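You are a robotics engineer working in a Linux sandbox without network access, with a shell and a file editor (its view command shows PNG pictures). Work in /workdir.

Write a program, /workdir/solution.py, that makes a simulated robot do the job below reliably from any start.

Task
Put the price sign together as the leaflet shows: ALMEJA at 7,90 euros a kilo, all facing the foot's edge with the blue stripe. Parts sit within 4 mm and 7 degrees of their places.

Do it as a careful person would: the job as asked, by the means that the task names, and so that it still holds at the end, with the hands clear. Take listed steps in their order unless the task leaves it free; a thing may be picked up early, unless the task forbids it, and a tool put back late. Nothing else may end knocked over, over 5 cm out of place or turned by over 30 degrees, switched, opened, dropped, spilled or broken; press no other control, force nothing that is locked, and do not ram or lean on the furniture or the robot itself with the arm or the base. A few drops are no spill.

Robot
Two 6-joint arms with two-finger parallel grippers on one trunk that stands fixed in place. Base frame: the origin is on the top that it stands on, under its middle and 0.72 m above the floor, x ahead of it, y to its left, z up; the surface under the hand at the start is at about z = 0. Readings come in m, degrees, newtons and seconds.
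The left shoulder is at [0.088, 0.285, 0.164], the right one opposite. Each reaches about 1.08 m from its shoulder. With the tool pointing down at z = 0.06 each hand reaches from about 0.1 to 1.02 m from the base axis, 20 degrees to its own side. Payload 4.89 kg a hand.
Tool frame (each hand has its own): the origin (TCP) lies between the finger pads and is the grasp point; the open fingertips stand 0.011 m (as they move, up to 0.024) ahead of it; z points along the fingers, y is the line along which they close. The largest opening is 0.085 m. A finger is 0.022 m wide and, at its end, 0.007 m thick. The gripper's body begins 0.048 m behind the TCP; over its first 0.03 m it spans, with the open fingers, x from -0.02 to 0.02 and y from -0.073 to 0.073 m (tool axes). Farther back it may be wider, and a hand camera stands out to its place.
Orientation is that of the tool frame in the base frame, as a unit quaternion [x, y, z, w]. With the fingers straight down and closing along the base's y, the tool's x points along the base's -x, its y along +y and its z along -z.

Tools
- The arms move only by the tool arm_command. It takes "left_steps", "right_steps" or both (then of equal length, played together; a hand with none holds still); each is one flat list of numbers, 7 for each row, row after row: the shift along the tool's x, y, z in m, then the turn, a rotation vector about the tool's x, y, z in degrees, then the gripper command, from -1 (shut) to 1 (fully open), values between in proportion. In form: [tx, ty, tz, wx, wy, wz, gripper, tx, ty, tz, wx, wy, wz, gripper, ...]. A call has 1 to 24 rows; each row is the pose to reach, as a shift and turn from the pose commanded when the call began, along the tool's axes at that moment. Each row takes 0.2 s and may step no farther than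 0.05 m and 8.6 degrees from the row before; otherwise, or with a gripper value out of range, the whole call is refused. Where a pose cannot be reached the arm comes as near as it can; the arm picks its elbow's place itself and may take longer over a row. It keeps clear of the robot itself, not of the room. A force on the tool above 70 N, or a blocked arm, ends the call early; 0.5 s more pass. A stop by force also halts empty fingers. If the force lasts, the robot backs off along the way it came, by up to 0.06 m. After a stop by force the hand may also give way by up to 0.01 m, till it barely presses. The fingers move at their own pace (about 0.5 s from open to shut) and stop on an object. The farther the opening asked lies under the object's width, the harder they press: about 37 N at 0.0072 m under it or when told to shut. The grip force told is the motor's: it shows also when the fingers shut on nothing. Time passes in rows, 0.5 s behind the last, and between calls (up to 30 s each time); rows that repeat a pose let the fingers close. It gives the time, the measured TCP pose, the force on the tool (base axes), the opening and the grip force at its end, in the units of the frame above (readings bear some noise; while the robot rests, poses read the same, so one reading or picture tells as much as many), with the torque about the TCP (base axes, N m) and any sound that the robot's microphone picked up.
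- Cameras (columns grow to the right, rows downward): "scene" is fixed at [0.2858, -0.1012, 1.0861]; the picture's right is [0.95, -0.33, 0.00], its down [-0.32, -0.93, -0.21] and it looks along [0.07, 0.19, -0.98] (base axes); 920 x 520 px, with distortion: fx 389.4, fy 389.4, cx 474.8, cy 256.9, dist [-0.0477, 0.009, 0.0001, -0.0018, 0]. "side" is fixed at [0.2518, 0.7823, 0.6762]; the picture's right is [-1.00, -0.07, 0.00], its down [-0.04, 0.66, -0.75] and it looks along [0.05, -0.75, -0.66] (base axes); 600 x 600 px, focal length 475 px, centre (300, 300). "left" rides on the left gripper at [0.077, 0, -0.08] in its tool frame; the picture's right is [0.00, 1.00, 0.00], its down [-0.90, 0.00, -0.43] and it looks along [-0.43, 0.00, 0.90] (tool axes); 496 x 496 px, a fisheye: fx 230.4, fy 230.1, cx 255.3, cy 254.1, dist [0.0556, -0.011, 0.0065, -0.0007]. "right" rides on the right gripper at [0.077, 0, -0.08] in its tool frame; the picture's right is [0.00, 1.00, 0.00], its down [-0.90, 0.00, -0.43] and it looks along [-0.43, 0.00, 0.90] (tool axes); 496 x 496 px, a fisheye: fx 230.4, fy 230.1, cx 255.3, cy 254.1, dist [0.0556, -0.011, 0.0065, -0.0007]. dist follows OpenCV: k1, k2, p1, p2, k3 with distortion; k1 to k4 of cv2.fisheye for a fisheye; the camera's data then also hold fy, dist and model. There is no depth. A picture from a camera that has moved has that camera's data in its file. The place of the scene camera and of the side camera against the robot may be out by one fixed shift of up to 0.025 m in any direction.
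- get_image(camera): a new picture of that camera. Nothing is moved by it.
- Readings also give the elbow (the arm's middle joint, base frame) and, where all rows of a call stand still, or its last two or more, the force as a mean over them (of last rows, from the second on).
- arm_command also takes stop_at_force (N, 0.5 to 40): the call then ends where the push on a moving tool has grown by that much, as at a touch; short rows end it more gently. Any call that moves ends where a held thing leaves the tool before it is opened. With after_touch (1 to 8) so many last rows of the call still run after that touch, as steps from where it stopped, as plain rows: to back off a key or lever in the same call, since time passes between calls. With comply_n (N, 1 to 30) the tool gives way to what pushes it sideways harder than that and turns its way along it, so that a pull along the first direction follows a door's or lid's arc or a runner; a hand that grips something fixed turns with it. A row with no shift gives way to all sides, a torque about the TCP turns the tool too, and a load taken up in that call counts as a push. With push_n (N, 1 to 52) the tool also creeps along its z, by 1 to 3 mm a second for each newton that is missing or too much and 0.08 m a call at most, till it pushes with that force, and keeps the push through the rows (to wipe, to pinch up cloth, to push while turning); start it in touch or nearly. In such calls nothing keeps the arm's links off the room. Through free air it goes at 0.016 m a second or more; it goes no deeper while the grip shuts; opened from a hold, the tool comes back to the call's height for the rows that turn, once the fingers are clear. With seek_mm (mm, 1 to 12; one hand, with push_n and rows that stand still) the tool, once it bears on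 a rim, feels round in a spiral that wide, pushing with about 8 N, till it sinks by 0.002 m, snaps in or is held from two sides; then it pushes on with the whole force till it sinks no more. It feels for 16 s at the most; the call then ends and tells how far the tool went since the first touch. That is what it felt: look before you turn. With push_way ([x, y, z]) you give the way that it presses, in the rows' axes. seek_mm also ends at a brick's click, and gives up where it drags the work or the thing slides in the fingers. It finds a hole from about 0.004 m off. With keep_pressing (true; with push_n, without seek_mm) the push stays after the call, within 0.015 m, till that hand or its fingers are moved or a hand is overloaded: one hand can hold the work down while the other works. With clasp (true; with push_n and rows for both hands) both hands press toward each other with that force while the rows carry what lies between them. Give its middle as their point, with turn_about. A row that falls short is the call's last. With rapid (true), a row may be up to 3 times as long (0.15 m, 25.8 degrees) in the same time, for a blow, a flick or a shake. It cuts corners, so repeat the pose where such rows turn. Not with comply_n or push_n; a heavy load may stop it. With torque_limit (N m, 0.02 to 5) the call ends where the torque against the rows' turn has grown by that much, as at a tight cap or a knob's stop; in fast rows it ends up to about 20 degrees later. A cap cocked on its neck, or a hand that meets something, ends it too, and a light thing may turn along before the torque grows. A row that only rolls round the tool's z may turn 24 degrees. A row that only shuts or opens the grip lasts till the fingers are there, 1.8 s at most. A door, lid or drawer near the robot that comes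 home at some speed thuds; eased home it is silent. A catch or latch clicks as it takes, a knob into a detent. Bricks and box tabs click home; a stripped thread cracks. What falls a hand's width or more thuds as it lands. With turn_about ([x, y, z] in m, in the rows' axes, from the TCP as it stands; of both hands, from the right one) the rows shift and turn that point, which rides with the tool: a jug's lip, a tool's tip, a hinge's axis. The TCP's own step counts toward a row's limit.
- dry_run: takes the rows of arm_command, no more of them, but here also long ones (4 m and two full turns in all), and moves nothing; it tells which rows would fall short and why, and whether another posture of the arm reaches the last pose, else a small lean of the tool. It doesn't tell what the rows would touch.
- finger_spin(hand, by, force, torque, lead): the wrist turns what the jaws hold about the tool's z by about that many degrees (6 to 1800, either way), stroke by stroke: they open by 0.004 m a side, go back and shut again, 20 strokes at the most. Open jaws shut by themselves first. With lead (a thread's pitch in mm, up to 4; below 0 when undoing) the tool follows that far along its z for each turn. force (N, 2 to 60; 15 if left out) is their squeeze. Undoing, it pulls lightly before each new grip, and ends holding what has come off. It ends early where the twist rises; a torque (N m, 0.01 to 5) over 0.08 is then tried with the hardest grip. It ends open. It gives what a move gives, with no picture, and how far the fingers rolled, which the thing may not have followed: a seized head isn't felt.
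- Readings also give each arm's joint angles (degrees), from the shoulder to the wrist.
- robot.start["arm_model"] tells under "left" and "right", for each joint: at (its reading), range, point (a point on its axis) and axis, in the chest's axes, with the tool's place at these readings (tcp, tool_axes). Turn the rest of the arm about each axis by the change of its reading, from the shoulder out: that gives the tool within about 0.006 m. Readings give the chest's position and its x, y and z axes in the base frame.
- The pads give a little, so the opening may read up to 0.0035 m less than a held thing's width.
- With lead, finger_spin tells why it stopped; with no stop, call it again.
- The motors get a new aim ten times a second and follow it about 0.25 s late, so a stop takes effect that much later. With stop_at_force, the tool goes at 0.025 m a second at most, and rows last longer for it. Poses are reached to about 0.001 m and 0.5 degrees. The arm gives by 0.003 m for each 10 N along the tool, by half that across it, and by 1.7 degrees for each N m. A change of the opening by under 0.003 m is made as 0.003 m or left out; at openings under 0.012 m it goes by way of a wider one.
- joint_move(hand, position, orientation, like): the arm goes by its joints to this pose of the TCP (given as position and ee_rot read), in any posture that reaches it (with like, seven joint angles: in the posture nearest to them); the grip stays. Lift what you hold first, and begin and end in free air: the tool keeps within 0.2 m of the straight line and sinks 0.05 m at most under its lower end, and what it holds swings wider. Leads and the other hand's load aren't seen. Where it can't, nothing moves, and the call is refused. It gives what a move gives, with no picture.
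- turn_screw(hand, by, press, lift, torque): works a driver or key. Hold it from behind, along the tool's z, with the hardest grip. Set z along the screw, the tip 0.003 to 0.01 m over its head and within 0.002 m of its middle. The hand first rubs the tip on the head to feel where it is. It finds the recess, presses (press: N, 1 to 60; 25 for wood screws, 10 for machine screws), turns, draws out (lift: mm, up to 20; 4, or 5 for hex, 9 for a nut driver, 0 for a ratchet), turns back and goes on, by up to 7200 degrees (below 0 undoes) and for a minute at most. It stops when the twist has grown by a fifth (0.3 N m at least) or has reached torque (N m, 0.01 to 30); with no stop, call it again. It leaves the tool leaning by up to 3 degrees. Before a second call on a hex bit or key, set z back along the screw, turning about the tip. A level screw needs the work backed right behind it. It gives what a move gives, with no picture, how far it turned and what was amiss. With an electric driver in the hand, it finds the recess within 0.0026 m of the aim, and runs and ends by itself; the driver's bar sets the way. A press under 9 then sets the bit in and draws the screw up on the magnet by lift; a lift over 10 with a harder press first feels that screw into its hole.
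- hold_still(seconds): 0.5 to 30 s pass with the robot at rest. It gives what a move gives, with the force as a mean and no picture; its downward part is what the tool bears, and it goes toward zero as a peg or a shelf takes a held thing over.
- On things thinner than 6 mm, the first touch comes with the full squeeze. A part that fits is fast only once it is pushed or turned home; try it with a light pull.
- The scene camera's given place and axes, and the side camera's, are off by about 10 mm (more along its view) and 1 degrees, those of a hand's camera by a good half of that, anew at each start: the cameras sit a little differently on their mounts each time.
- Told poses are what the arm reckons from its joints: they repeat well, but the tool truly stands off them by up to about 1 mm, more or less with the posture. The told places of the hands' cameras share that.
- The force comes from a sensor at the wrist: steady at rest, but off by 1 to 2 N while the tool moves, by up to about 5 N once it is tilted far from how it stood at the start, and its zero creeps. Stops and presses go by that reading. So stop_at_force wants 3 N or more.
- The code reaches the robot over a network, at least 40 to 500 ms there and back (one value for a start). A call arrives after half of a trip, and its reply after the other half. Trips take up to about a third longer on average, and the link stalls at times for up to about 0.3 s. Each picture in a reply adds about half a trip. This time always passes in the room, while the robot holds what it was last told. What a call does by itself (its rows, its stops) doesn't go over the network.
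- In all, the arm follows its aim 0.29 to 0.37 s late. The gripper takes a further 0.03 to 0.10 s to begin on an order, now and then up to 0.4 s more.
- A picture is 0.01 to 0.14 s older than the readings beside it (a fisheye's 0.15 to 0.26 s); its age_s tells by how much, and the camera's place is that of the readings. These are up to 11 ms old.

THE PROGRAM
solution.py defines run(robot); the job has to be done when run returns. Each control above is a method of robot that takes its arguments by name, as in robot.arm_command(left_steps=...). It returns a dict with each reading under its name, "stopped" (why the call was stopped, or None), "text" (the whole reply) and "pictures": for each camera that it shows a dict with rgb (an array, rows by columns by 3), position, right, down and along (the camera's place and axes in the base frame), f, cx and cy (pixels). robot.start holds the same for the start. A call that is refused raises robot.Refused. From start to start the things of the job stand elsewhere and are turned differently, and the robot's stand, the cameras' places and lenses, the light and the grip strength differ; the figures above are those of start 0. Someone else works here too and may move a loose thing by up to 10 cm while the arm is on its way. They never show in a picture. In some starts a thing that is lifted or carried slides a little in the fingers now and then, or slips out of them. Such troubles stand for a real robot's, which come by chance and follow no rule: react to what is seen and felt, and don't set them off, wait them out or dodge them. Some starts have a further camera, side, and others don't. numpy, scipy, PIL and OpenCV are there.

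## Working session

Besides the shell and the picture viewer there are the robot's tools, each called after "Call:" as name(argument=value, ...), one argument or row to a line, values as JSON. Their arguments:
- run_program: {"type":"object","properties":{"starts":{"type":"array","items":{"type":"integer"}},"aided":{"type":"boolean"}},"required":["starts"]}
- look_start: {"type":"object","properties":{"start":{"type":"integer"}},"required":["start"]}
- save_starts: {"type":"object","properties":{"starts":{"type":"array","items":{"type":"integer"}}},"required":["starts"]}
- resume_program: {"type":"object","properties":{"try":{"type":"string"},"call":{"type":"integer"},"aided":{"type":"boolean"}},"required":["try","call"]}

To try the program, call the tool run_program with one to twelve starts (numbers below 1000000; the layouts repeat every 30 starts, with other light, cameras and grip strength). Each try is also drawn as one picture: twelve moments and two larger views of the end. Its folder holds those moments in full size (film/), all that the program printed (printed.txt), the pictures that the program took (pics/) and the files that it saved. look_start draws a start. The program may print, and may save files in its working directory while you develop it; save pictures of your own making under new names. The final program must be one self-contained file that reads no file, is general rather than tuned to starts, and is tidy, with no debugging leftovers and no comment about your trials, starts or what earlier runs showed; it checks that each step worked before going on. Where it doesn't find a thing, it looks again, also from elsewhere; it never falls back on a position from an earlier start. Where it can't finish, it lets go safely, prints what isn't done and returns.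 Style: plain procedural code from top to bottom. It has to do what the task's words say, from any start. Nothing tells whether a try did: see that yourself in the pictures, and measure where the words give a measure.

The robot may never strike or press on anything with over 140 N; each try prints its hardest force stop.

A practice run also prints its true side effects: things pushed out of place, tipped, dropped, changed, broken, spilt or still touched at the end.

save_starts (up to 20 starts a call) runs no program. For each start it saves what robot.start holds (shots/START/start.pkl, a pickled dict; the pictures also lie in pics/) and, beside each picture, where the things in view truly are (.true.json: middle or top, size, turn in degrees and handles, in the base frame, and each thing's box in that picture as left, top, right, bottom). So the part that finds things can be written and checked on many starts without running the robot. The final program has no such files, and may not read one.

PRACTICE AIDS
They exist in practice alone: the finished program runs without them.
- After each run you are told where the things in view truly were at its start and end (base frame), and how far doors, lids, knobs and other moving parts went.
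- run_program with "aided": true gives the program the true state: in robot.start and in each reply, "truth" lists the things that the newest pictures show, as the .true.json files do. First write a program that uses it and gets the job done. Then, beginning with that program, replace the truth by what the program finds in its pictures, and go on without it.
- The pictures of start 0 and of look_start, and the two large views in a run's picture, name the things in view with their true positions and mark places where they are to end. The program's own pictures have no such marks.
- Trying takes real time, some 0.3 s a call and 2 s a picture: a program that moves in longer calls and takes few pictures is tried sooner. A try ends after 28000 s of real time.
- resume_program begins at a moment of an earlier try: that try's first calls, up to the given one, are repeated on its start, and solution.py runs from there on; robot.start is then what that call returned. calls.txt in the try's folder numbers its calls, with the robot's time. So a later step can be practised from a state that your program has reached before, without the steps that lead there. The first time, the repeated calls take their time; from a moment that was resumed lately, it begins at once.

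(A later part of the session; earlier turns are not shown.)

```bash
cd /workdir; cat src/d_see.py src/e_find.py src/f_view.py
```

```text
# ---------------------------------------------------------------- seeing

def ramp(x, zero, one):
    return np.clip((x - zero) / (one - zero), 0, 1)


TABLE_POINTS = grid(np.arange(0.1, 0.6, 0.01), np.arange(-0.45, 0.45, 0.01), [0])
TABLE_TINT = np.array([0.43, 0.03, 150])


def colour_maps(cell, view):
    """How well each pixel matches each colour, from 0 to 1; white goes on growing with the brightness.
    The table, as the warmest of the plain surfaces, gives the white balance and the exposure."""
    smooth = cv2.GaussianBlur(view.lens["rgb"].astype(np.float32), (0, 0), 0.6)
    r, g, b = np.log(smooth + 8).transpose(2, 0, 1)
    warm, purple, bright = tints = np.array([r - b, r + b - 2 * g, smooth.max(2)])
    points = TABLE_POINTS[in_sight(view.told, TABLE_POINTS, view.robot, cell.things)]
    table = sample(np.dstack(tints), project(view.lens, apply(inv(view.told), points))) if len(points) else np.zeros((0, 3))
    table = table[(np.abs(table[:, 1]) < 0.25) & (table[:, 2] > 50)]
    if len(table) > 100:
        cell.table_tint[view.hand] = np.median(table[np.abs(table[:, 0] - np.percentile(table[:, 0], 75)) < 0.1], axis=0)
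    tint = cell.table_tint.get(view.hand, TABLE_TINT).tolist()
    unclipped = ramp(smooth.min(2), 235, 200)
    warm, purple = warm + (TABLE_TINT[0] - tint[0]) * unclipped, purple + TABLE_TINT[1] - tint[1]
    bright = bright * TABLE_TINT[2] / tint[2]
    plain = ramp(np.abs(purple), 0.3, 0.18)
    grey = plain * ramp(np.abs(warm), 0.34, 0.2) * ramp(bright, 50, 80)
    return {"table": plain * ramp(warm, 0.2, 0.34) * ramp(bright, 40, 60),
            "grey": grey,
            "white": grey * (bright / 140) ** 3,
            "black": ramp(bright, 170, 95) * ramp(np.abs(warm), 0.4, 0.22),
            "blue": ramp(purple, 0.12, 0.4) * ramp(warm, -0.15, -0.4),
            "red": ramp(purple, 0.25, 0.55) * ramp(warm, 0.3, 0.6),
            "yellow": ramp(purple, -0.15, -0.4) * ramp(warm, 0.3, 0.6)}


def colour_of(name):
    special = {"holder": "blue", "kg tile": "red", "yellow plate": "yellow", "ALMEJA plate": "white"}
    return special.get(name, "black" if kind_of(name) == "tile" else "grey")


def look(cell, hand, at_held=True):
    """Takes a picture with this hand's camera. Its slack is how far the arm stood off its told pose.
    Held parts that are not looked at count as part of the robot."""
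    picture = cell.robot.get_image(camera=hand)["pictures"][hand]
    axes = Rotation.from_matrix(np.c_[picture["right"], picture["down"], picture["along"]]).as_matrix()
    robot = [body_balls(h, cell.joints[h], gripper_balls(cell.width[h]) if at_held else hand_balls(cell, h)) for h in HANDS]
    view = SimpleNamespace(
        hand=hand, lens=picture, told=pose(picture["position"], axes), slack=np.eye(4),
        image=cv2.GaussianBlur(np.sqrt(255 * picture["rgb"].astype(np.float32)), (0, 0), 0.5),
        robot=np.vstack([*robot, *BASE_BALLS.values(), MAST_BALLS]))
    view.colours = {colour: match.astype(np.float32) for colour, match in colour_maps(cell, view).items()}
    return view


def camera_of(cell, view):
    return view.told @ cell.mount[view.hand] @ view.slack


def project(lens, points):
    """The pixels of points given in the frame of a fisheye camera."""
    radius = np.maximum(np.hypot(points[..., 0], points[..., 1]), 1e-9)
    angle = np.arctan2(radius, points[..., 2])
    scale = angle * np.polyval([*lens["dist"][::-1], 1], angle ** 2) / radius
    return points[..., :2] * scale[..., None] * [lens["f"], lens["fy"]] + [lens["cx"], lens["cy"]]


def sample(image, pixels):
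    """The image's values at these pixels (..., 2)."""
    flat = pixels.reshape(-1, 2).astype(np.float32)
    rows = np.resize(flat, (len(flat) // 1024 + 1, 1024, 2))
    values = cv2.remap(image, rows, None, cv2.INTER_LINEAR).reshape(-1, *image.shape[2:])
    return values[:len(flat)].reshape(pixels.shape[:-1] + image.shape[2:])


def rays_hit(boxes, origin, targets, beyond=False):
    """Which rays from the origin meet one of the boxes before their targets, or also beyond them."""
    way = (targets - origin).astype(np.float32)
    way[np.abs(way) < 1e-9] = 1e-9
    corners = (np.array(boxes) + [[2e-5], [-2e-5]] - origin).astype(np.float32)
    enter, leave = 0, np.inf if beyond else 1 - 3e-4 / norm(way, axis=1)[:, None]
    for axis in range(3):
        a, b = corners[:, 0, axis] / way[:, axis, None], corners[:, 1, axis] / way[:, axis, None]
        enter, leave = np.maximum(enter, np.minimum(a, b)), np.minimum(leave, np.maximum(a, b))
    return (enter < leave).any(1)


def in_sight(camera, points, robot, things):
    """Which points lie within a camera's picture and behind neither these robot balls nor these things."""
    eye = camera[:3, 3]
    rays, distances = unit(points - eye), norm(points - eye, axis=1)
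    seen = rays @ camera[:3, 2] > np.cos(0.94)
    ranges = norm(robot[:, :3] - eye, axis=1)
    sines = (robot[:, 3] + 0.0015) / ranges
    directions = unit(robot[:, :3] - eye)
    near = (sines < 1) & (directions @ camera[:3, 2] > -0.3)
    behind = ((rays[seen] @ directions[near].T > np.sqrt(1 - sines[near] ** 2))
              & (distances[seen, None] > (ranges - robot[:, 3])[near]))
    seen[seen] = ~behind.any(1)
    for name, T in things.items():
        to_middle, size = apply(T, middle_of(name)) - eye, norm(extent_of(name)) / 2
        along = np.clip(rays @ to_middle, 0, distances)
        close = seen & (norm(rays * along[:, None] - to_middle, axis=1) < size)
        if close.any():
            seen[close] = ~rays_hit(SHAPES[kind_of(name)], apply(inv(T), eye), apply(inv(T), points[close]))
    return seen


def edge_points(boxes, painted=()):
    """Points along the creases of a shape and round its painted patches, with their edges' directions."""
    rows = []
    for index, (low, high) in enumerate([*boxes, *painted]):
        for axis in np.nonzero(high - low > 0.0025)[0]:
            count = int(np.ceil((high - low)[axis] / 0.002))
            along, u, v = np.roll(np.eye(3), -axis, axis=0)
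            for a, b in grid((0, 1), (0, 1)):
                points = low + (high - low) * (a * u + b * v + np.outer((np.arange(count) + 0.5) / count, along))
                filled = sum(box_distance(boxes, points + 1e-5 * (i * u + j * v)) < 0 for i, j in grid((-1, 1), (-1, 1)))
                keep = filled % 2 == 1 if index < len(boxes) else filled == 0
                rows += [[*point, *along] for point in points[keep]]
    return np.array(rows)


EDGES = {kind: edge_points(boxes, [STRIPE] if kind == "foot" else []) for kind, boxes in SHAPES.items()}


def visible_edges(cell, view, name, things):
    """The edge points of a thing that a view shows, the way across each, and whether it is on the outline.
    On the outline, the way across leads out of the thing."""
    camera, T, boxes = camera_of(cell, view), things[name], SHAPES[kind_of(name)]
    eye = apply(inv(T), camera[:3, 3])
    pixel = norm(eye - middle_of(name)) / view.lens["f"]
    edges = EDGES[kind_of(name)][::max(1, int(4 * pixel / 0.002), len(EDGES[kind_of(name)]) // 700)]
    edges = edges[in_sight(camera, apply(T, edges[:, :3]), view.robot, things)]
    points, across = edges[:, :3], unit(np.cross(edges[:, 3:], edges[:, :3] - eye))
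    ahead, back = (rays_hit(boxes, eye, points + side * 1.5 * pixel * across, beyond=True) for side in (1, -1))
    return points, edges[:, 3:], across * np.where(ahead, -1, 1)[:, None], ahead != back


def edge_evidence(cell, view, name, T, edges, blur):
    """Searches the picture across each edge point. Returns the offsets (pixels) and the strengths of the
    edges found there, and how each point's offset changes with twists of the thing and of the camera."""
    points, along, across, outline = edges
    to_camera = inv(camera_of(cell, view)) @ T
    R, local = to_camera[:3, :3], apply(to_camera, points)
    pixels = project(view.lens, local)
    slopes = np.stack([project(view.lens, local + 1e-6 * step) - pixels for step in np.eye(3)], axis=2) * 1e6
    tangent = unit(np.einsum("nij,nj->ni", slopes, along @ R.T))
    normal = tangent[:, ::-1] * [-1, 1]
    normal *= np.sign(np.einsum("ni,nij,nj->n", normal, slopes, across @ R.T))[:, None]
    pull = np.einsum("ni,nij->nj", normal, slopes)
    by_thing = np.c_[pull @ R, np.cross(points - middle_of(name), pull @ R)]
    by_camera = -np.c_[pull, np.cross(local, pull)]

    step = max(0.5, blur / 6)
    offsets = step * np.arange(-np.ceil(2.5 * blur / step) - 4, np.ceil(2.5 * blur / step) + 5)
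    lines = pixels[:, None] + offsets[:, None] * normal[:, None]
    profile = sum(sample(view.image, lines + side * tangent[:, None]) for side in (-1.2, 0, 1.2)) / 3
    contrast = norm(profile[:, 4:-2] - profile[:, 2:-4], axis=2)
    before, here, after = contrast[:, :-2], contrast[:, 1:-1], contrast[:, 2:]
    found = offsets[4:-4] + step / 2 * (before - after) / np.minimum(before - 2 * here + after, -1e-6)
    strength = ((here >= before) & (here > after)) * ramp(here, 2.5, 16)
    own = sample(view.colours[colour_of(name)], lines)
    colour_step = outline[:, None] * ramp(own[:, :-8] + own[:, 1:-7] - own[:, 7:-1] - own[:, 8:], 0, 2)
    strength *= np.maximum(colour_step, min(0.5, 0.4 / blur ** 2))
    return np.where(strength > 0, found, 0), strength, by_thing, by_camera


def leeway(shift_mm, tilt_degrees, height_mm=None, yaw_degrees=None):
    """How far off a pose may be: level shift, tilt, height and yaw (standard deviations)."""
    height_mm = shift_mm if height_mm is None else height_mm
    yaw_degrees = tilt_degrees if yaw_degrees is None else yaw_degrees
    return np.r_[np.array([shift_mm, shift_mm, height_mm]) / 1000, np.radians([tilt_degrees, tilt_degrees, yaw_degrees])]


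def fit(cell, views, things, leeways, blurs, slack=None, mounts=None):
    """Moves the things named in leeways till their edges match the views, searching from the first blur
    (pixels) down to the last. Given a leeway, the views' slacks and the cameras' mounts are fitted too.
    The leeway of a held part is in the axes of its tool."""
    holding = {name: cell.tool[hand][:3, :3] for hand, (name, _) in cell.held.items()}
    blocks = {name: k for k, name in enumerate([*leeways, *HANDS, *range(len(views))])}
    information = np.zeros((len(blocks), 6, 6))
    for name, k in blocks.items():
        spread = leeways.get(name, mounts if name in HANDS else slack)
        axes = np.kron(np.eye(2), holding.get(name, np.eye(3)).T @ things[name][:3, :3]) if name in leeways else np.eye(6)
        information[k] = axes.T @ np.diag(np.full(6, 1e16) if spread is None else spread ** -2.0) @ axes
    prior = block_diag(*information)
    total = np.zeros((len(blocks), 6))
    if slack is not None:
        total[len(blocks) - len(views):] = [to_twist(view.slack) for view in views]

    for blur in blurs:
        terms = []
        for (index, view), name in itertools.product(enumerate(views), leeways):
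            edges = visible_edges(cell, view, name, things)
            if len(edges[0]) > 5:
                found, strength, by_thing, by_camera = edge_evidence(cell, view, name, things[name], edges, blur)
                columns = (6 * np.array([blocks[name], blocks[view.hand], blocks[index]])[:, None] + np.arange(6)).ravel()
                terms.append((found, strength, np.c_[by_thing, by_camera, by_camera], columns))
        change = np.zeros(total.size)
        for _ in range(5):
            matrix, vector = prior.copy(), -prior @ total.ravel()
            for found, strength, slopes, columns in terms:
                chances = strength * np.exp(-0.5 * ((found - (slopes @ change[columns])[:, None]) / blur) ** 2)
                weights = 0.25 / blur ** 2 / (chances.sum(1) + 0.08)
                matrix[np.ix_(columns, columns)] += slopes.T @ (slopes * (weights * chances.sum(1))[:, None])
                vector[columns] += slopes.T @ (weights * (chances * found).sum(1))
            change = np.linalg.solve(matrix, vector)
        total += change.reshape(-1, 6)
        for name, twist in zip(blocks, change.reshape(-1, 6)):
            if name in leeways:
                things[name] = things[name] @ about_middle(name, from_twist(twist))
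            elif name in HANDS:
                cell.mount[name] = cell.mount[name] @ from_twist(twist)
            else:
                views[name].slack = views[name].slack @ from_twist(twist)


# ---------------------------------------------------------------- finding things

MAP_STEP = 0.005
MAP_X, MAP_Y = np.arange(-0.05, 0.85, MAP_STEP), np.arange(-0.85, 0.85, MAP_STEP)
COARSE, FINE = (6, 4, 2.5, 1.5, 1), (1.5, 1, 0.7, 0.5)
SLACK = leeway(0.4, 0.06)
MOUNTS = leeway(6, 0.6)
ON_TABLE = leeway(30, 0.01, 0.3, 10)
LOOSE = leeway(15, 15)
SNUG = leeway(1.5, 2)

# The ways in which a thing may rest.
RESTS = {"foot": [np.eye(4)], "tile block": [np.eye(4)], "plate block": [np.eye(4)], "leaflet": [turn("x", -30)],
         "stem": [turn("x", 90), turn("y", 90), np.eye(4)],
         "holder": [turn("x", roll) for roll in range(0, 360, 30)],
         "plate": [turn("x", roll) for roll in (90, -45, 45, 0, 180)],
         "tile": [turn("x", roll) for roll in (90, -45, 45, 135, -135, 0, 180)] + [turn("x", roll) @ turn("y", 90) for roll in (-45, 45, 0)]}
FLAT = ("foot", "tile block", "plate block")


def from_side(T, *direction):
    """A direction that is given in a thing's frame."""
    return T[:3, :3] @ unit(np.array(direction, float))


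def centre_of(cell, name):
    return apply(cell.things[name], middle_of(name))


def colours_at(cell, view, colour, points):
    return sample(view.colours[colour], project(view.lens, apply(inv(camera_of(cell, view)), points)))


def top_view(cell, views, colour, height, things):
    """A map of the level at this height: 1 where the views show the colour. For the pale colours, bare table is -1."""
    points = grid(MAP_X, MAP_Y, [height])
    free = thing_gaps(things, np.c_[points, np.full(len(points), 0.003)]) > 0
    evidence, count = np.zeros(len(points)), np.zeros(len(points))
    for view in views:
        camera = camera_of(cell, view)
        seen = free & (norm(points - camera[:3, 3], axis=1) < 0.65)
        seen[seen] = in_sight(camera, points[seen], view.robot, things)
        evidence[seen] += colours_at(cell, view, colour, points[seen])
        if colour in ("grey", "white"):
            evidence[seen] -= colours_at(cell, view, "table", points[seen])
        count[seen] += 1
    return (evidence / (count + 0.3)).reshape(len(MAP_X), -1).astype(np.float32)


def footprint_match(level, half, yaw, pool):
    """For each place on a map, by how much a rectangle there stands out from its four sides, pooled into one."""
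    count = int((norm(half) + 0.02) / MAP_STEP) + 1
    reach = np.arange(-count, count + 1) * MAP_STEP
    local = (grid(reach, reach) @ turn("z", yaw)[:2, :2]).reshape(len(reach), -1, 2)
    beyond = np.abs(local) - half
    masks = [beyond.max(2) < 0] + [(beyond[..., 1 - k] < 0.002) & (np.abs(side * local[..., k] - half[k] - 0.009) < 0.007)
                                   for k in (0, 1) for side in (-1, 1)]
    inside, *sides = (cv2.filter2D(level, -1, mask / mask.sum(), borderType=cv2.BORDER_CONSTANT) for mask in masks)
    return inside - pool(sides, axis=0)


def guesses(cell, views, name, things, each, floor=0.0):
    """Rough poses of a thing on this floor: for each way to rest, the best matches of its footprint with the top view."""
    kind, colour = kind_of(name), colour_of(name)
    # On a pale block the white plate is only a little brighter, but it is so on all sides.
    pool = np.max if colour == "white" else np.mean
    level = top_view(cell, views, colour, floor + (0.035 if kind == "holder" else 0.006), things)
    found, yaws = [], np.arange(0, 180, 6)
    for rest in RESTS[kind]:
        corners = apply(rest, np.vstack([grid(*zip(*corner_pair)) for corner_pair in SHAPES[kind]]))
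        low, high = corners.min(0), corners.max(0)
        centred = shift(*-(low + high)[:2] / 2, floor - low[2]) @ rest
        matches = np.array([footprint_match(level, (high - low)[:2] / 2, yaw, pool) for yaw in yaws])
        best = matches.max(0)
        for _ in range(each):
            i, j = np.unravel_index(best.argmax(), best.shape)
            found += [shift(MAP_X[i], MAP_Y[j]) @ turn("z", yaws[matches[:, i, j].argmax()] + half_turn) @ centred
                      for half_turn in (0, 180)]
            best[max(i - 6, 0):i + 7, max(j - 6, 0):j + 7] = -9
    return found


def colour_share(cell, views, colour, points, things):
    """How fully these points, each view's own, have this colour, from 0 to 1. It is 1 if none is in sight."""
    matches = [match for view, own in zip(views, points)
               for match in colours_at(cell, view, colour, own)[in_sight(camera_of(cell, view), own, view.robot, things)]]
    return ramp(np.mean(matches), 0.1, 0.6) if matches else 1


def agreement(cell, views, name, things):
    """How well the views bear out a thing's pose, from 0 to 1, by its edges and by its colour: on the whole,
    for the direction in which it is borne out least, and as one score. Also the count of edge points in sight."""
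    supported, possible, showing, within = np.zeros((3, 3)), np.zeros((3, 3)), [], []
    for view in views:
        points, _, across, outline = edges = visible_edges(cell, view, name, things)
        if len(points) > 5:
            found, strength, by_thing, _ = edge_evidence(cell, view, name, things[name], edges, 1.0)
            ways = unit(by_thing[:, :3])
            supported += ways.T * (strength * np.exp(-0.5 * found ** 2)).max(1) @ ways
            possible += ways.T * np.where(outline, 1, 0.4) @ ways
            showing.append(view)
            within.append(apply(things[name], (points - 0.0025 * across)[outline]))
    # The stem and the foot mirror what is round them, so their colour tells nothing.
    colour = 1 if name in ("stem", "foot") else colour_share(cell, showing, colour_of(name), within, without(things, name))
    whole = np.trace(supported) / (np.trace(possible) + 12)
    least = max(eigh(supported + 3 * whole * np.eye(3), possible + 3 * np.eye(3))[0][0], 0)
    return SimpleNamespace(whole=colour * whole, least=colour * least, score=colour * np.sqrt(whole * least), points=np.trace(possible))


def best_views(cell, views, name, things, count):
    """The views that show most of a thing."""
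    return sorted(views, key=lambda view: -len(visible_edges(cell, view, name, things)[0]))[:count]


def placed(things, name, T):
    """The things with one of them at a new pose. The foot and the blocks take along the parts that are on them."""
    riders = {}
    if name in FLAT and name in things:
        for part, part_pose in without(things, *FLAT, "leaflet").items():
            local = inv(things[name]) @ part_pose
            if np.all(np.abs(apply(local, middle_of(part))[:2]) < extent_of(name)[:2] / 2):
                riders[part] = T @ local
    return {**things, **riders, name: T}


def gaps_round(name, things):
    """The gaps between a part and the table, and the nearest other thing. They are below 0 where they overlap."""
    hollow = np.c_[EDGES["holder"][:, :3], np.zeros(len(EDGES["holder"]))]
    balls = moved(things[name], hollow if name == "holder" else part_balls(name))
    return ((balls[:, 2] - balls[:, 3]).min(),
            min((box_distance((BULKS if other == "leaflet" else SHAPES)[kind_of(other)], apply(inv(T), balls[:, :3])) - balls[:, 3]).min()
                for other, T in without(things, name).items()))


def best_fit(cell, views, name, things, poses, spread, blurs):
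    """Fits a thing from each of these poses. Returns the best score and its pose. A part that is not held must neither
    float nor reach into something else. The foot must show its stripe, and have the holder above it once that is on."""
    results = [(0, None)]
    for T in poses:
        trial = placed(things, name, T)
        near = best_views(cell, views, name, trial, 4)
        fit(cell, near, trial, {name: spread}, blurs)
        score = agreement(cell, near, name, trial).score
        if name == "foot" and "holder" in cell.seated:
            on_top = placed(things, name, trial[name])
            score = (score + best_fit(cell, views, "holder", on_top, [on_top["holder"]], SNUG, COARSE[1:])[0]) / 2
        elif name == "foot":
            score *= colour_share(cell, near, "blue", [apply(trial[name], STRIPE_LINE)] * len(near), trial)
        elif name not in (*FLAT, "leaflet", *in_hands(cell)):
            gap = min(gaps_round(name, trial))
            score *= ramp(gap, -0.008, -0.004) * ramp(gap, 0.012, 0.005)
        results.insert(-1, (score, trial[name]))
    return max(results, key=lambda result: result[0])


def settle(cell, views, name):
    """A small part that leans on nothing lies flat on the table, unless the views speak clearly against that."""
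    T = cell.things[name]
    if name != "holder" and gaps_round(name, resting(cell))[1] > 0.004:
        flat = squared_to(T, UP, centre_of(cell, name))
        flat[2, 3] += np.abs(flat[2, :3]) @ extent_of(name) / 2 - centre_of(cell, name)[2]
        score, flat = best_fit(cell, views, name, cell.things, [flat], leeway(3, 0.01, 0.7, 3), (2.5, *FINE))
        free = agreement(cell, best_views(cell, views, name, cell.things, 4), name, cell.things).score
        note("settle", name, score, free, apart(T, flat)[1])
        if score > 0.7 * free:
            cell.things[name] = flat


def upside_down(cell, views, name):
    """A plate or tile looks much the same with its tab at the other end. Returns that pose if it fits better, else None."""
    T, spread = cell.things[name], leeway(1.5, 2, 1)
    heights = middle_of(name)[2], SHAPES[kind_of(name)][0][:, 2].mean()
    as_it_is = best_fit(cell, views, name, cell.things, [T], spread, (2.5, *FINE))[0]
    score, over = best_fit(cell, views, name, cell.things, [T @ shift(z=2 * z) @ turn("y", 180) for z in heights], spread, (2.5, *FINE))
    note("wayup", name, as_it_is, score)
    return over if score > as_it_is + 0.025 else None


# ---------------------------------------------------------------- looking round

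# Tool poses whose camera has the origin in the upper middle of its picture, clear of the fingers.
VIEWPOINTS = np.array([turn("z", azimuth) @ turn("x", -90 - elevation) @ shift(z=-distance) @ turn("z", roll)
                       @ turn("x", -aim) @ inv(CAMERA_ON_TOOL)
                       for azimuth, elevation, distance, roll, aim
                       in grid(range(0, 360, 20), (20, 35, 50, 65, 80), (0.16, 0.2, 0.25, 0.31), (0, -45, 45, -90, 90, 180), (0, 22))])
VIEWPOINTS = VIEWPOINTS[VIEWPOINTS[:, 2, 2] < -0.35]


def look_at(cell, hand, name, target, sides, distance=0.16, other_way=()):
    """Takes a picture of a thing round the target point, from a free place as near as can be to one of these
    sides and this distance. The hand stays clear of the other one, also at the poses of other_way."""
    tools = shift(*target) @ VIEWPOINTS
    eyes = (tools @ CAMERA_ON_TOOL)[:, :3, 3] - target
    angles = np.arccos(np.clip(unit(eyes) @ unit(np.array(sides)).T, -1, 1)).min(1)
    costs = angles + 3 * np.maximum(angles - 0.4, 0) + 5 * np.abs(norm(eyes, axis=1) - distance) + 0.4 * (1 + tools[:, 2, 2])
    reachable = [(cost + 0.15 * np.abs(q - cell.joints[hand]).max() + strain(q), T, q)
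                 for cost, T in zip(costs, tools) if (q := joints_for(hand, T)) is not None]
    points = apply(cell.things[name], EDGES[kind_of(name)][:, :3])
    points = points[np.argsort(norm(points - target, axis=1))[:len(points) // 2:3]]
    other = OTHER[hand]
    configurations = [cell.joints[other]] + [q for T in other_way if (q := joints_for(other, T)) is not None]
    other_arm = np.vstack([body_balls(other, q, hand_balls(cell, other)) for q in configurations])
    choices = []
    for cost, T, q in sorted(reachable, key=lambda choice: choice[0]):
        if len(choices) < 40 and arm_gaps(hand, [q], hand_balls(cell, hand), resting(cell), other_arm).min() > 0.022:
            robot = np.vstack([other_arm, body_balls(hand, q, hand_balls(cell, hand)), MAST_BALLS])
            choices.append((cost - 2.5 * in_sight(T @ CAMERA_ON_TOOL, points, robot, resting(cell)).mean(), T))
    for _, T in sorted(choices, key=lambda choice: choice[0])[:24:3]:
        if try_travel(cell, hand, T):
            break
    return look(cell, hand)
```

```bash
cd /workdir; cat src/g_plan.py src/h_survey.py
```

```text
# ---------------------------------------------------------------- planning grips

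# Where a part may be pinched (mm): the axis along which the fingers close, its width there, and places for the fingertips.
PINCHES = {
    "stem": [(0, 24, grid([0], (-4, -1.5, 1.5, 4), (52.5,))), (0, 24, grid([0], (-3, 3), (18, 32, 73, 87))),
             (1, 12, grid([0], [0], (20, 42, 63, 85)))],
    "holder": [(1, 13, grid((-68, -22, 0, 22, 68), [16.7], (60, 70))), (2, 17.6, grid((-60, -30, 0, 30, 60), (-13, -7), [32.8])),
               (2, 62, grid((-68, -32, 32, 68), [13], [55])), (0, 32.4, grid([0], (2, 8), [12]))],
    "plate": [(1, 6, grid((-65, -35, 0, 35, 65), [0], (25, 33))), (2, 46, grid((-68, -40, 0, 40, 68), (-1.2, 1.2), [23]))],
    "tile": [(1, 6, grid([0], [0], (18, 44, 52))), (0, 41, grid([0], (-1.2, 1.2), (22, 38, 54))),
             (2, 65, grid((-9, 0, 9), (-1.2, 1.2), [32.5]))],
}
# How much wider than the part the fingers open, and by how many degrees they stand askew to it.
# The others are for a thin part that has fallen aslant, or close to something.
EASY_STYLE = 0.012, 0
TIGHT_STYLES = [(0.007, skew) for skew in (0, -7, 7, -15, 15, -25, 25)]
STAND_OFF = 0.045       # how far from its grip the hand starts the approach
HANDOVER_COST = 2.0
RISE = 0.07             # how far a part is lifted straight up, and lowered straight down


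def grips_by(kind, axis, span, places, play, skew):
    """The sound grips of one pinch: the tool's pose in the part's frame, the widths, and a cost for a weak hold."""
    sine, cosine = np.sin(np.radians(abs(skew))), np.cos(np.radians(skew))
    width = span * cosine + extent_of(kind).min() * sine
    pads = grid(np.arange(-0.01, 0.011, 0.002), (0.0015 - width / 2, width / 2 - 0.0015), fingertip(width) - np.arange(0.003, 0.036, 0.002))
    approach = np.array([moved(shift(z=-back), gripper_balls(width + play)) for back in (0, 0.015, 0.03)])
    across = pose(axes=np.roll(np.eye(3), axis - 1, axis=0))
    askew = turn("x", skew) @ shift(z=span / 2 * sine - fingertip(width))
    for place, angle, flip in itertools.product(places, range(0, 360, 15), (0, 180)):
        G = pose(place) @ across @ turn("y", angle) @ turn("z", flip) @ askew
        if (play, skew) == EASY_STYLE or G[1, 2] * np.sign(place[1]) > 0.6:
            touching = box_distance(BULKS[kind], apply(G, pads)) < 0.0001
            area = 4 * min(touching[pads[:, 1] < 0].sum(), touching[pads[:, 1] > 0].sum())
            if area >= 36 and (box_distance(BULKS[kind], apply(G, approach[..., :3])) - approach[..., 3]).min() > 0.001:
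                lever = norm(apply(G, pads[touching]).mean(0) - middle_of(kind))
                cost = (50 + 2500 * lever) / area + 0.3 * (play < 0.01) + 4 * sine
                yield SimpleNamespace(pose=G, width=width, opening=width + play, cost=cost)


def grips_on(kind, styles):
    return [grip for (axis, span, places), style in itertools.product(PINCHES[kind], styles)
            for grip in grips_by(kind, axis, span / 1000, places / 1000, *style)]


GRIPS = {kind: grips_on(kind, [EASY_STYLE]) for kind in PINCHES}
TIGHT_GRIPS = {kind: grips_on(kind, TIGHT_STYLES) for kind in ("stem", "plate", "tile")}


def presses_on(kind):
    """Ways to set the shut fingertips on a face of a flat part, given like grips."""
    extent, pads = extent_of(kind), gripper_balls(0)[:PAD_BALLS]
    for along, face, azimuth, lean, roll in grid((0, -0.3, 0.3), (-90, 90), range(0, 360, 45), (0, 25, 45), range(0, 360, 90)):
        leaning = turn("z", azimuth) @ turn("x", lean) @ turn("z", roll)
        tips = moved(leaning, pads)
        touch = tips[tips[:, 2] > tips[:, 2].max() - 0.001].mean(0)
        spot = pose(middle_of(kind) + along * extent * (extent == extent.max())) @ turn("x", face) @ shift(z=-extent[1] / 2)
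        if lean > 0 or azimuth < 90:
            yield SimpleNamespace(pose=spot @ pose(-touch[:3] - touch[3] * UP) @ leaning, width=0, opening=0, cost=2 * abs(along))


def lean_cost(tool):
    return 0.4 * np.arccos(np.clip(-tool[2, 2], -1, 1)) ** 2


def usable_grips(grips, T, things, wanted=None):
    """Those pairs of a hand and an index into grips that are free for a part at this pose: to come, to shut,
    to go and to lift it. Maps each such pair to a cost. Only the wanted pairs are tried, if any are named."""
    usable, trunk = {}, np.vstack([MAST_BALLS, *BASE_BALLS.values()])
    parked = {hand: arm_balls(OTHER[hand], PARKS[-1])[:UPPER_ARM_END] for hand in HANDS}
    for index, grip in enumerate(grips):
        tool = T @ grip.pose
        way = [tool @ shift(z=-back) for back in (0, 0.012, 0.026, STAND_OFF)] + [shift(z=up) @ tool for up in (0.025, RISE)]
        reach = {hand: [joints_for(hand, way[k]) for k in (0, 3, 5)]
                 for hand in HANDS if (wanted is None or (hand, index) in wanted) and tool[2, 2] < 0.1}
        reach = {hand: joints for hand, joints in reach.items() if all(q is not None for q in joints)}
        if reach:
            wide = gripper_balls(grip.opening)
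            balls = np.array([moved(step, wide) for step in way] + [moved(tool, gripper_balls(grip.width))])
            gaps = np.minimum(thing_gaps(things, balls), ball_gaps(balls, trunk) - 0.015)
            room = min(gaps[:-1, :PAD_BALLS].min(), gaps[:, PAD_BALLS:].min() - 0.0005, gaps[-1].min() + 0.002 * (grip.width > 0.02))
            for hand, joints in reach.items() if room > 0.0012 else ():
                arm_room = min(arm_gaps(hand, joints, wide[-BODY_BALLS:], things, parked[hand]).min(), ball_gaps(balls, parked[hand]).min())
                if arm_room > 0.008:
                    usable[hand, index] = grip.cost + lean_cost(tool) + strain(joints[0]) + 0.0015 / room + 0.008 / arm_room
    return usable


def hands_clear(first, second, margin=0.009):
    """Whether two hands with these grips on one part can each come and go."""
    for still, moving in ((first, second), (second, first)):
        way = np.array([moved(moving.pose @ shift(z=-back), gripper_balls(moving.opening)) for back in (0, 0.02, STAND_OFF)])
        if ball_gaps(way, moved(still.pose, gripper_balls(still.width))).min() < margin:
            return False
    return True


def meeting_pose(grips, things):
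    """A pose in the air at which both hands can hold a part with these grips, or None."""
    left, right = (grips[hand].pose for hand in HANDS)
    across = unit(apply(left, np.array([0, 0, -0.2])) - apply(right, np.array([0, 0, -0.2])))
    level = pose(axes=Rotation.align_vectors([[0, 1, 0]], [across])[0].as_matrix()) @ pose(-(left + right)[:3, 3] / 2)
    poses = [shift(x, 0, z) @ turn("z", yaw) @ turn("x", bank) @ turn("y", roll) @ level
             for x, z, yaw, bank, roll in grid((0.3, 0.38), (0.3, 0.36), (0, -30, 30), (0, -25, 25), range(0, 360, 30))]
    for T in sorted(poses, key=lambda T: lean_cost(T @ left) + lean_cost(T @ right))[:200]:
        joints = {hand: [joints_for(hand, T @ grips[hand].pose @ shift(z=-back)) for back in (0, STAND_OFF)] for hand in HANDS}
        if all(q is not None for hand in HANDS for q in joints[hand]):
            bodies = {hand: gripper_balls(grips[hand].width)[-BODY_BALLS:] for hand in HANDS}
            if all(arm_gaps(hand, joints[hand], bodies[hand], things,
                            body_balls(OTHER[hand], joints[OTHER[hand]][0], bodies[OTHER[hand]])).min() > 0.025 for hand in HANDS):
                return T
    return None


def present_grip(cell, hand):
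    width = cell.held_width[hand]
    return SimpleNamespace(pose=inv(cell.held[hand][1]), width=width, opening=width + EASY_STYLE[0], cost=0)


def plan_carry(cell, name, goals, handover=True):
    """How to get a part to one of these poses: the hand and the grip to take it with, which goal, and
    if that grip does not suit the goal, the other hand's grip and where the hands meet."""
    things, grips = without(resting(cell), name), list(GRIPS[kind_of(name)])
    holders = [hand for hand, (held, _) in cell.held.items() if held == name]
    if holders:
        grips.append(present_grip(cell, holders[0]))
        starts = {(holders[0], len(grips) - 1): 0}
    else:
        grips += TIGHT_GRIPS.get(kind_of(name), [])
        starts = usable_grips(grips, cell.things[name], things)
    starts = {key: cost + 0.3 * cell.failures * cell.random.random() for key, cost in starts.items()}

    direct = [(starts[key] + cost, key, goal) for goal, T in enumerate(goals)
              for key, cost in usable_grips(grips, T, things, starts).items()]
    best, plan = np.inf, None
    if direct:
        best, (hand, index), goal = min(direct)
        plan = SimpleNamespace(hand=hand, grip=grips[index], goal=goal, second_grip=None)
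    if starts and handover and best > min(starts.values()) + HANDOVER_COST:
        ends = [(key, cost, goal) for goal, T in enumerate(goals) for key, cost in usable_grips(GRIPS[kind_of(name)], T, things).items()]
        pairs = sorted((cost + end_cost + HANDOVER_COST, key, end_key, goal) for key, cost in starts.items()
                       for end_key, end_cost, goal in ends if key[0] != end_key[0])
        clear = (pair for pair in pairs if pair[0] < best and hands_clear(grips[pair[1][1]], grips[pair[2][1]]))
        for _, (hand, index), (taker, second), goal in itertools.islice(clear, 40):
            meeting = meeting_pose({hand: grips[index], taker: grips[second]}, things)
            if meeting is not None:
                return SimpleNamespace(hand=hand, grip=grips[index], goal=goal, second_grip=grips[second], meeting=meeting)
    return plan


def plan_drag(cell, name):
    """A hand, a press and a level shift that take a flat part to where there is more room round it, or None."""
    T, things, kind = cell.things[name], without(cell.things, name), kind_of(name)
    presses = list(presses_on(kind))
    starts = usable_grips(presses, T, things)
    balls = moved(T, part_balls(name))
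    sunk = min(thing_gaps(things, balls).min(), 0)
    heading = np.degrees(np.arctan2(T[1, 0], T[0, 0]))
    shifts = [length * turn("z", heading + angle)[:3, 0] for length, angle in grid((0.02, 0.04, 0.06, 0.09, 0.12), range(0, 360, 15))]
    shifts = [way for way in shifts if over_table(balls[:, :3] + way)
              and thing_gaps(things, balls + np.linspace(0, [*way, 0], 13)[:, None]).min() > sunk - 0.0015]
    over_ends = np.c_[apply(T, middle_of(name) + np.outer((-1, 1), extent_of(name) * [0.35, 0, 0])) + 0.09 * UP, [0.085] * 2]
    trunk = np.vstack([MAST_BALLS, *BASE_BALLS.values()])

    def room(way):
        """For a hand above either end of the part, and for the fingers round it."""
        hands, fingers = over_ends + [*way, 0], balls + [*way[:2], 0.008, 0.008]
        return (np.minimum(thing_gaps(things, hands), ball_gaps(hands, trunk) - 0.08).max()
                + 2 * thing_gaps(things, fingers).mean() - 0.3 * norm(way) + 0.003 * cell.failures * cell.random.random())

    plans = []
    for way in sorted(shifts, key=room, reverse=True):
        free = dict(starts)
        for fraction in (1, 0.5, 0.25, 0.75):
            free = {key: free[key] + cost for key, cost in usable_grips(presses, pose(fraction * way) @ T, things, free).items()}
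        if free:
            hand, index = min(free, key=free.get)
            plans.append((hand, presses[index], way))
            if usable_grips(GRIPS[kind], pose(way) @ T, things):
                return plans[-1]
            if len(plans) > 15:
                break
    return plans[0] if plans else None


# ---------------------------------------------------------------- taking stock

SURVEY = ((0.44, -0.33, 70), (0.30, -0.04, 0), (0.27, -0.12, -100), (0.42, -0.36, -55))     # the right tool's x, y, yaw
SURVEY_HEIGHT = 0.32
# The scores from which a thing counts as seen where it is expected, as found anywhere, and as found beyond doubt.
FAINT, FOUND, SURE = 0.26, 0.35, 0.5
IN_SLEEVE = leeway(1.5, 5, 1, 2)
IN_SEAT = leeway(1, 0.5, 0.7, 1.5)
SLEEVES = {"plate": ("plate block", PLATE_SLEEVES, 10), "tile": ("tile block", TILE_SLEEVES, 12)}


def look_over_table(cell):
    """Pictures of the whole table from above, by both hands. After failures they are taken from other places.
    A hand that holds a part stays well within the table."""
    cell.overview = []
    for hand in HANDS[::-1]:
        try_travel(cell, OTHER[hand], parking(cell, OTHER[hand]))
        for x, y, yaw in SURVEY + cell.random.uniform(-1, 1, (4, 3)) * [0.03, 0.05, 25] * (cell.failures > 1):
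            place = (x - 0.04, max(y, -0.22), SURVEY_HEIGHT + 0.06) if hand in cell.held else (x, y, SURVEY_HEIGHT)
            if try_travel(cell, hand, MIRROR[hand] @ pose(place) @ turn("z", yaw) @ TOOL_DOWN @ MIRROR[hand]):
                cell.overview.append(look(cell, hand, at_held=False))
    if len(cell.overview) < 4:
        cell.overview += [look(cell, hand, at_held=False) for hand in HANDS]


def look_closer(cell):
    """Adds slanting looks at the foot and the blocks to the overview."""
    for name, azimuth in zip(2 * FLAT, cell.random.uniform(0, 360) + np.repeat([0, 180], 3)):
        hand = "left" if centre_of(cell, name)[1] + 0.1 * np.sin(np.radians(azimuth)) > 0 else "right"
        park(cell, OTHER[hand])
        cell.overview.append(look_at(cell, hand, name, centre_of(cell, name), [from_side(turn("z", azimuth), 1, 0, 1.2)], 0.27))


def find_flat_things(cell):
    """Finds the foot and the blocks, and from them roughly how the cameras sit on the hands."""
    cell.things = {}
    for name in (*FLAT, "foot"):
        others = without(cell.things, name)
        poses = guesses(cell, cell.overview, name, others, 3 if others else 1)
        cell.things[name] = best_fit(cell, cell.overview, name, others, poses, ON_TABLE, COARSE)[1]
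        cell.mount = dict.fromkeys(HANDS, np.eye(4))
        for view in cell.overview:
            view.slack = np.eye(4)
        fit(cell, cell.overview, cell.things, dict.fromkeys(cell.things, ON_TABLE), COARSE, SLACK, MOUNTS)


def locate(cell, name, poses, spread, blurs, needed):
    """Notes a thing at the best of these poses if its score in the overview is above what is needed. Returns that score, else 0."""
    score, T = best_fit(cell, cell.overview, name, resting(cell), poses, spread, blurs)
    note("locate", name, score, len(poses))
    if score <= needed:
        return 0
    cell.things.update(placed(resting(cell), name, T))
    return score


def free_sleeves(cell, kind):
    """The poses of parts in those sleeves of their block in which none is known to stand."""
    block, sleeves, floor = SLEEVES[kind]
    poses = {index: cell.things[block] @ shift(x / 1000, y / 1000, floor / 1000) for index, (x, y) in enumerate(sleeves)}
    return {index: T for index, T in poses.items() if all(apart(T, other)[0] > 0.008 for other in without(cell.things, block).values())}


def search_large(cell, name):
    """Makes sure of the foot, a block or the leaflet: where it was, or else anywhere on the table."""
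    known = [cell.things[name]] if name in cell.things else []
    score = locate(cell, name, known, ON_TABLE, FINE, FOUND)
    if score < SURE:
        poses = guesses(cell, cell.overview, name, without(resting(cell), name), 3)
        if name == "leaflet":
            spread, blurs = LOOSE, (20, 12, 8, *COARSE)
        else:
            spread, blurs, poses = ON_TABLE, COARSE, [T for T in poses if all(T[:3, 0] @ old[:3, 0] > 0 for old in known)]
        if not locate(cell, name, poses + known, spread, blurs, max(score, FOUND)) and not score:
            raise Lost(f"the {name} is not to be seen")
    if name == "leaflet":
        cell.things[name] = facing(cell.things[name], centre_of(cell, name) + UP)


def search(cell, name):
    """Looks for a part all over the table, and tells whether it is found. A small part most likely stands in its
    sleeve or lies flat, but it may also lean, lie on something else, or have dropped into its place."""
    kind, others = kind_of(name), resting(cell)
    poses = list(free_sleeves(cell, kind).values()) if kind == "plate" else []
    if locate(cell, name, poses, IN_SLEEVE, (2.5, *FINE), SURE):
        return True
    if kind in SLEEVES:
        cell.strays.add(name)
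    poses += guesses(cell, cell.overview, name, others, 1 if kind == "holder" else 3)
    if kind != "holder":
        if locate(cell, name, poses, ON_TABLE, COARSE, SURE + 0.05):
            return True
        poses += guesses(cell, cell.overview, name, others, 3, 0.012)
    if name in STEPS and STEPS[name][0] in cell.seated:
        poses += [place_of(cell, name) @ turn("x", lean) for lean in (-12, 0, 12)]
    best = best_fit(cell, cell.overview, name, others, poses, LOOSE, COARSE)[1]
    nearby = [best @ shift(x, 0, z) for x, z in grid((0, -0.01, 0.01, -0.02, 0.02), (0, -0.01, 0.01))]
    # Standing in its socket, the stem mirrors the table and hardly shows.
    return bool(locate(cell, name, nearby, LOOSE, COARSE[1:], FOUND)
                or name == "stem" and locate(cell, name, [place_of(cell, name)], IN_SEAT, (2.5, *FINE), FAINT))


def forget(cell, name):
    del cell.things[name]
    for known in (cell.seated, cell.faced, cell.read):
        known.discard(name)


def place_of(cell, name):
    """Where a part belongs, given where the part that takes it truly is."""
    parent, place, _ = STEPS[name]
    T = cell.things[parent] @ place
    if parent == "stem":
        upright = cell.things["foot"] @ STEPS["stem"][1] @ place
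        return pose((*T[:2, 3], upright[2, 3]), upright[:3, :3])
    return T


def sits_well(cell, name):
    """Whether a part is in its socket, which leaves it less than 2 mm of play. The rest is for errors of sight."""
    middle = pose(middle_of(name))
    return close_to(place_of(cell, name) @ middle, cell.things[name] @ middle, 0.0065, 9)


def survey(cell):
    """Checks that each known thing is still where it was, and looks for the others."""
    look_over_table(cell)
    if not cell.calibrated:
        find_flat_things(cell)
    for name in (*FLAT, "leaflet"):
        search_large(cell, name)
    # Once in their deep sockets, the stem and the holder go wherever the foot goes.
    for name, T in without(resting(cell), *FLAT, "leaflet", *cell.seated & {"stem", "holder"}).items():
        spread = IN_SEAT if name in cell.seated else SNUG
        needed = FAINT if name in cell.seated or (kind_of(name) == "tile" and name not in cell.doubts) else SURE
        if not locate(cell, name, [T], spread, (2.5, *FINE), needed):
            forget(cell, name)

    if "holder" not in cell.things:
        search(cell, "holder")
    for index, T in free_sleeves(cell, "tile").items():
        names = [name for name in ("kg tile", f"unread {index} tile") if name not in cell.things]
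        any(locate(cell, name, [T], IN_SLEEVE, (2.5, *FINE), FAINT) for name in names)
    for name in ("yellow plate", "ALMEJA plate", "stem"):
        if name not in cell.things:
            search(cell, name)


def calibrate(cell):
    """Close looks from several sides, with the overview, tell how the cameras sit on the hands."""
    views = list(cell.overview)
    for hand in HANDS:
        park(cell, OTHER[hand])
        for side in (-1, 1):
            views.append(look_at(cell, hand, "foot", centre_of(cell, "foot"), [(side, 0, 1.2)]))
    leeways = {name: leeway(5, 0.01, 0.5, 3) if name in FLAT else SNUG for name in without(cell.things, "leaflet")}
    fit(cell, views, cell.things, leeways, (4, 2.5, *FINE), SLACK, MOUNTS)
    confirm(cell, views, "foot")
    cell.calibrated = True


# ---------------------------------------------------------------- reading the print

# The strokes of the figures on the black tiles, in mm from the top left of the face.
FIGURES = {
    "0": [[(19, 8), (11, 11), (8, 24), (11, 37), (19, 40), (27, 37), (30, 24), (27, 11), (19, 8)]],
    "9": [[(29, 22), (18, 27), (9, 24), (8, 14), (18, 8), (27, 12), (30, 24), (27, 36), (18, 40), (9, 36)]],
    "4": [[(25, 41), (25, 8), (6, 32), (33, 32)]],
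    "7": [[(5, 12), (21, 12), (12, 31)], [(30, 28), (29, 35)]],
    "2": [[(6, 15), (10, 11), (17, 11), (19, 17), (6, 31), (20, 31)], [(30, 28), (29, 35)]],
}


def face_picture(cell, view, name, T):
    """The front of a tile or plate at this pose, a pixel for each mm, or None if the view does not show it well."""
    low, high = SHAPES[kind_of(name)][0]
    heights, widths = np.arange(high[2] - 0.003, low[2] + 0.002, -0.001), np.arange(low[0] + 0.002, high[0] - 0.001, 0.001)
    points = apply(T, grid(heights, [low[1]], widths)[:, ::-1])
    camera = camera_of(cell, view)
    pixels = project(view.lens, apply(inv(camera), points)).reshape(len(heights), -1, 2)
    area = cv2.contourArea(pixels[[0, 0, -1, -1], [0, -1, -1, 0]].astype(np.float32))
    shown = in_sight(camera, points[::7], view.robot, without(cell.things, name)).mean()
    return sample(view.image, pixels)[..., 1] if area > 0.25 * len(points) and shown > 0.8 else None


def figure_on(picture):
    """The figure that a tile's face shows, or None if that is not clear."""
    likeness = {}
    for figure, strokes in FIGURES.items():
        drawn = cv2.polylines(np.zeros_like(picture), [np.array(stroke) for stroke in strokes], False, 1, 6)
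        likeness[figure] = cv2.matchTemplate(picture, cv2.GaussianBlur(drawn, (0, 0), 1.5)[3:-3, 2:-2], cv2.TM_CCOEFF_NORMED).max()
    second, best = sorted(likeness, key=likeness.get)[-2:]
    note("figure", best, float(likeness[best]), second, float(likeness[second]))
    return best if likeness[best] > max(0.65, likeness[second] + 0.04) else None


def facing(T, point):
    """A tile's or plate's pose, turned round if need be so that its front is toward this point."""
    return T if apply(inv(T), point)[1] < 0 else T @ turn("z", 180)


def read_face(cell, view, name):
    """Notes which face of a tile or plate bears its print, and names a black tile by its figure."""
    T = facing(cell.things[name], camera_of(cell, view)[:3, 3])
    picture = face_picture(cell, view, name, T)
    if picture is None:
        return
    middle = picture[5:-5, 5:-5]
    contrast = np.std(middle - cv2.GaussianBlur(middle, (0, 0), 5))
    printed = contrast > 10
    note("print", name, float(contrast))
    cell.things[name] = T if printed else T @ turn("z", 180)
    cell.faced.add(name)
    figure = figure_on(picture) if printed and colour_of(name) == "black" and name not in cell.read else None
    if figure is not None:
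        true_name = f"{figure} tile"
        if true_name not in cell.things:
            cell.things[true_name] = cell.things[name]
            cell.strays |= {true_name} if name in cell.strays else set()
            cell.faced.add(true_name)
            forget(cell, name)
        cell.read.add(true_name)


def look_at_print(cell, name):
    """Looks at the face of a tile or plate that should bear its print, and reads all of that kind in sight."""
    if name not in cell.faced:
        cell.things[name] = facing(cell.things[name], 0.2 * UP)
    target, front = centre_of(cell, name), from_side(cell.things[name], 0, -1, 0)
    hand = "left" if (target[1] > 0) == (cell.failures % 2 == 0) else "right"
    park(cell, OTHER[hand])
    either_face = not name.startswith("unread") and front[2] < 0.5
    view = look_at(cell, hand, name, target, [front + 0.9 * UP] + [0.9 * UP - front] * int(either_face), 0.18)
    alike = [other for other in cell.things if kind_of(other) == kind_of(name) and other not in cell.seated]
    refit(cell, [view], dict.fromkeys(alike, leeway(1.5, 2, 0.7)), (2.5, *FINE))
    confirm(cell, [view], name)
    for other in alike:
        if other not in cell.faced or other.startswith("unread"):
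            read_face(cell, view, other)


def find_part(cell, name):
    """Makes sure that a part's pose is known, with its front the right way round."""
    if colour_of(name) == "black":
        unread = [other for other in cell.things if other.startswith("unread")]
        for other in 2 * sorted(unread, key=lambda other: cell.things[other][0, 3]):
            if name not in cell.things and other in cell.things:
                look_at_print(cell, other)
    if name not in cell.things and not search(cell, name):
        look_closer(cell)
        if not search(cell, name):
            raise Lost(f"the {name} is not to be seen")
    if not cell.held:
        settle(cell, cell.overview, name)
    if kind_of(name) in SLEEVES and name not in cell.faced:
        look_at_print(cell, name)
        if name not in cell.faced:
            raise Trouble(f"the print of the {name} is not to be seen")
```

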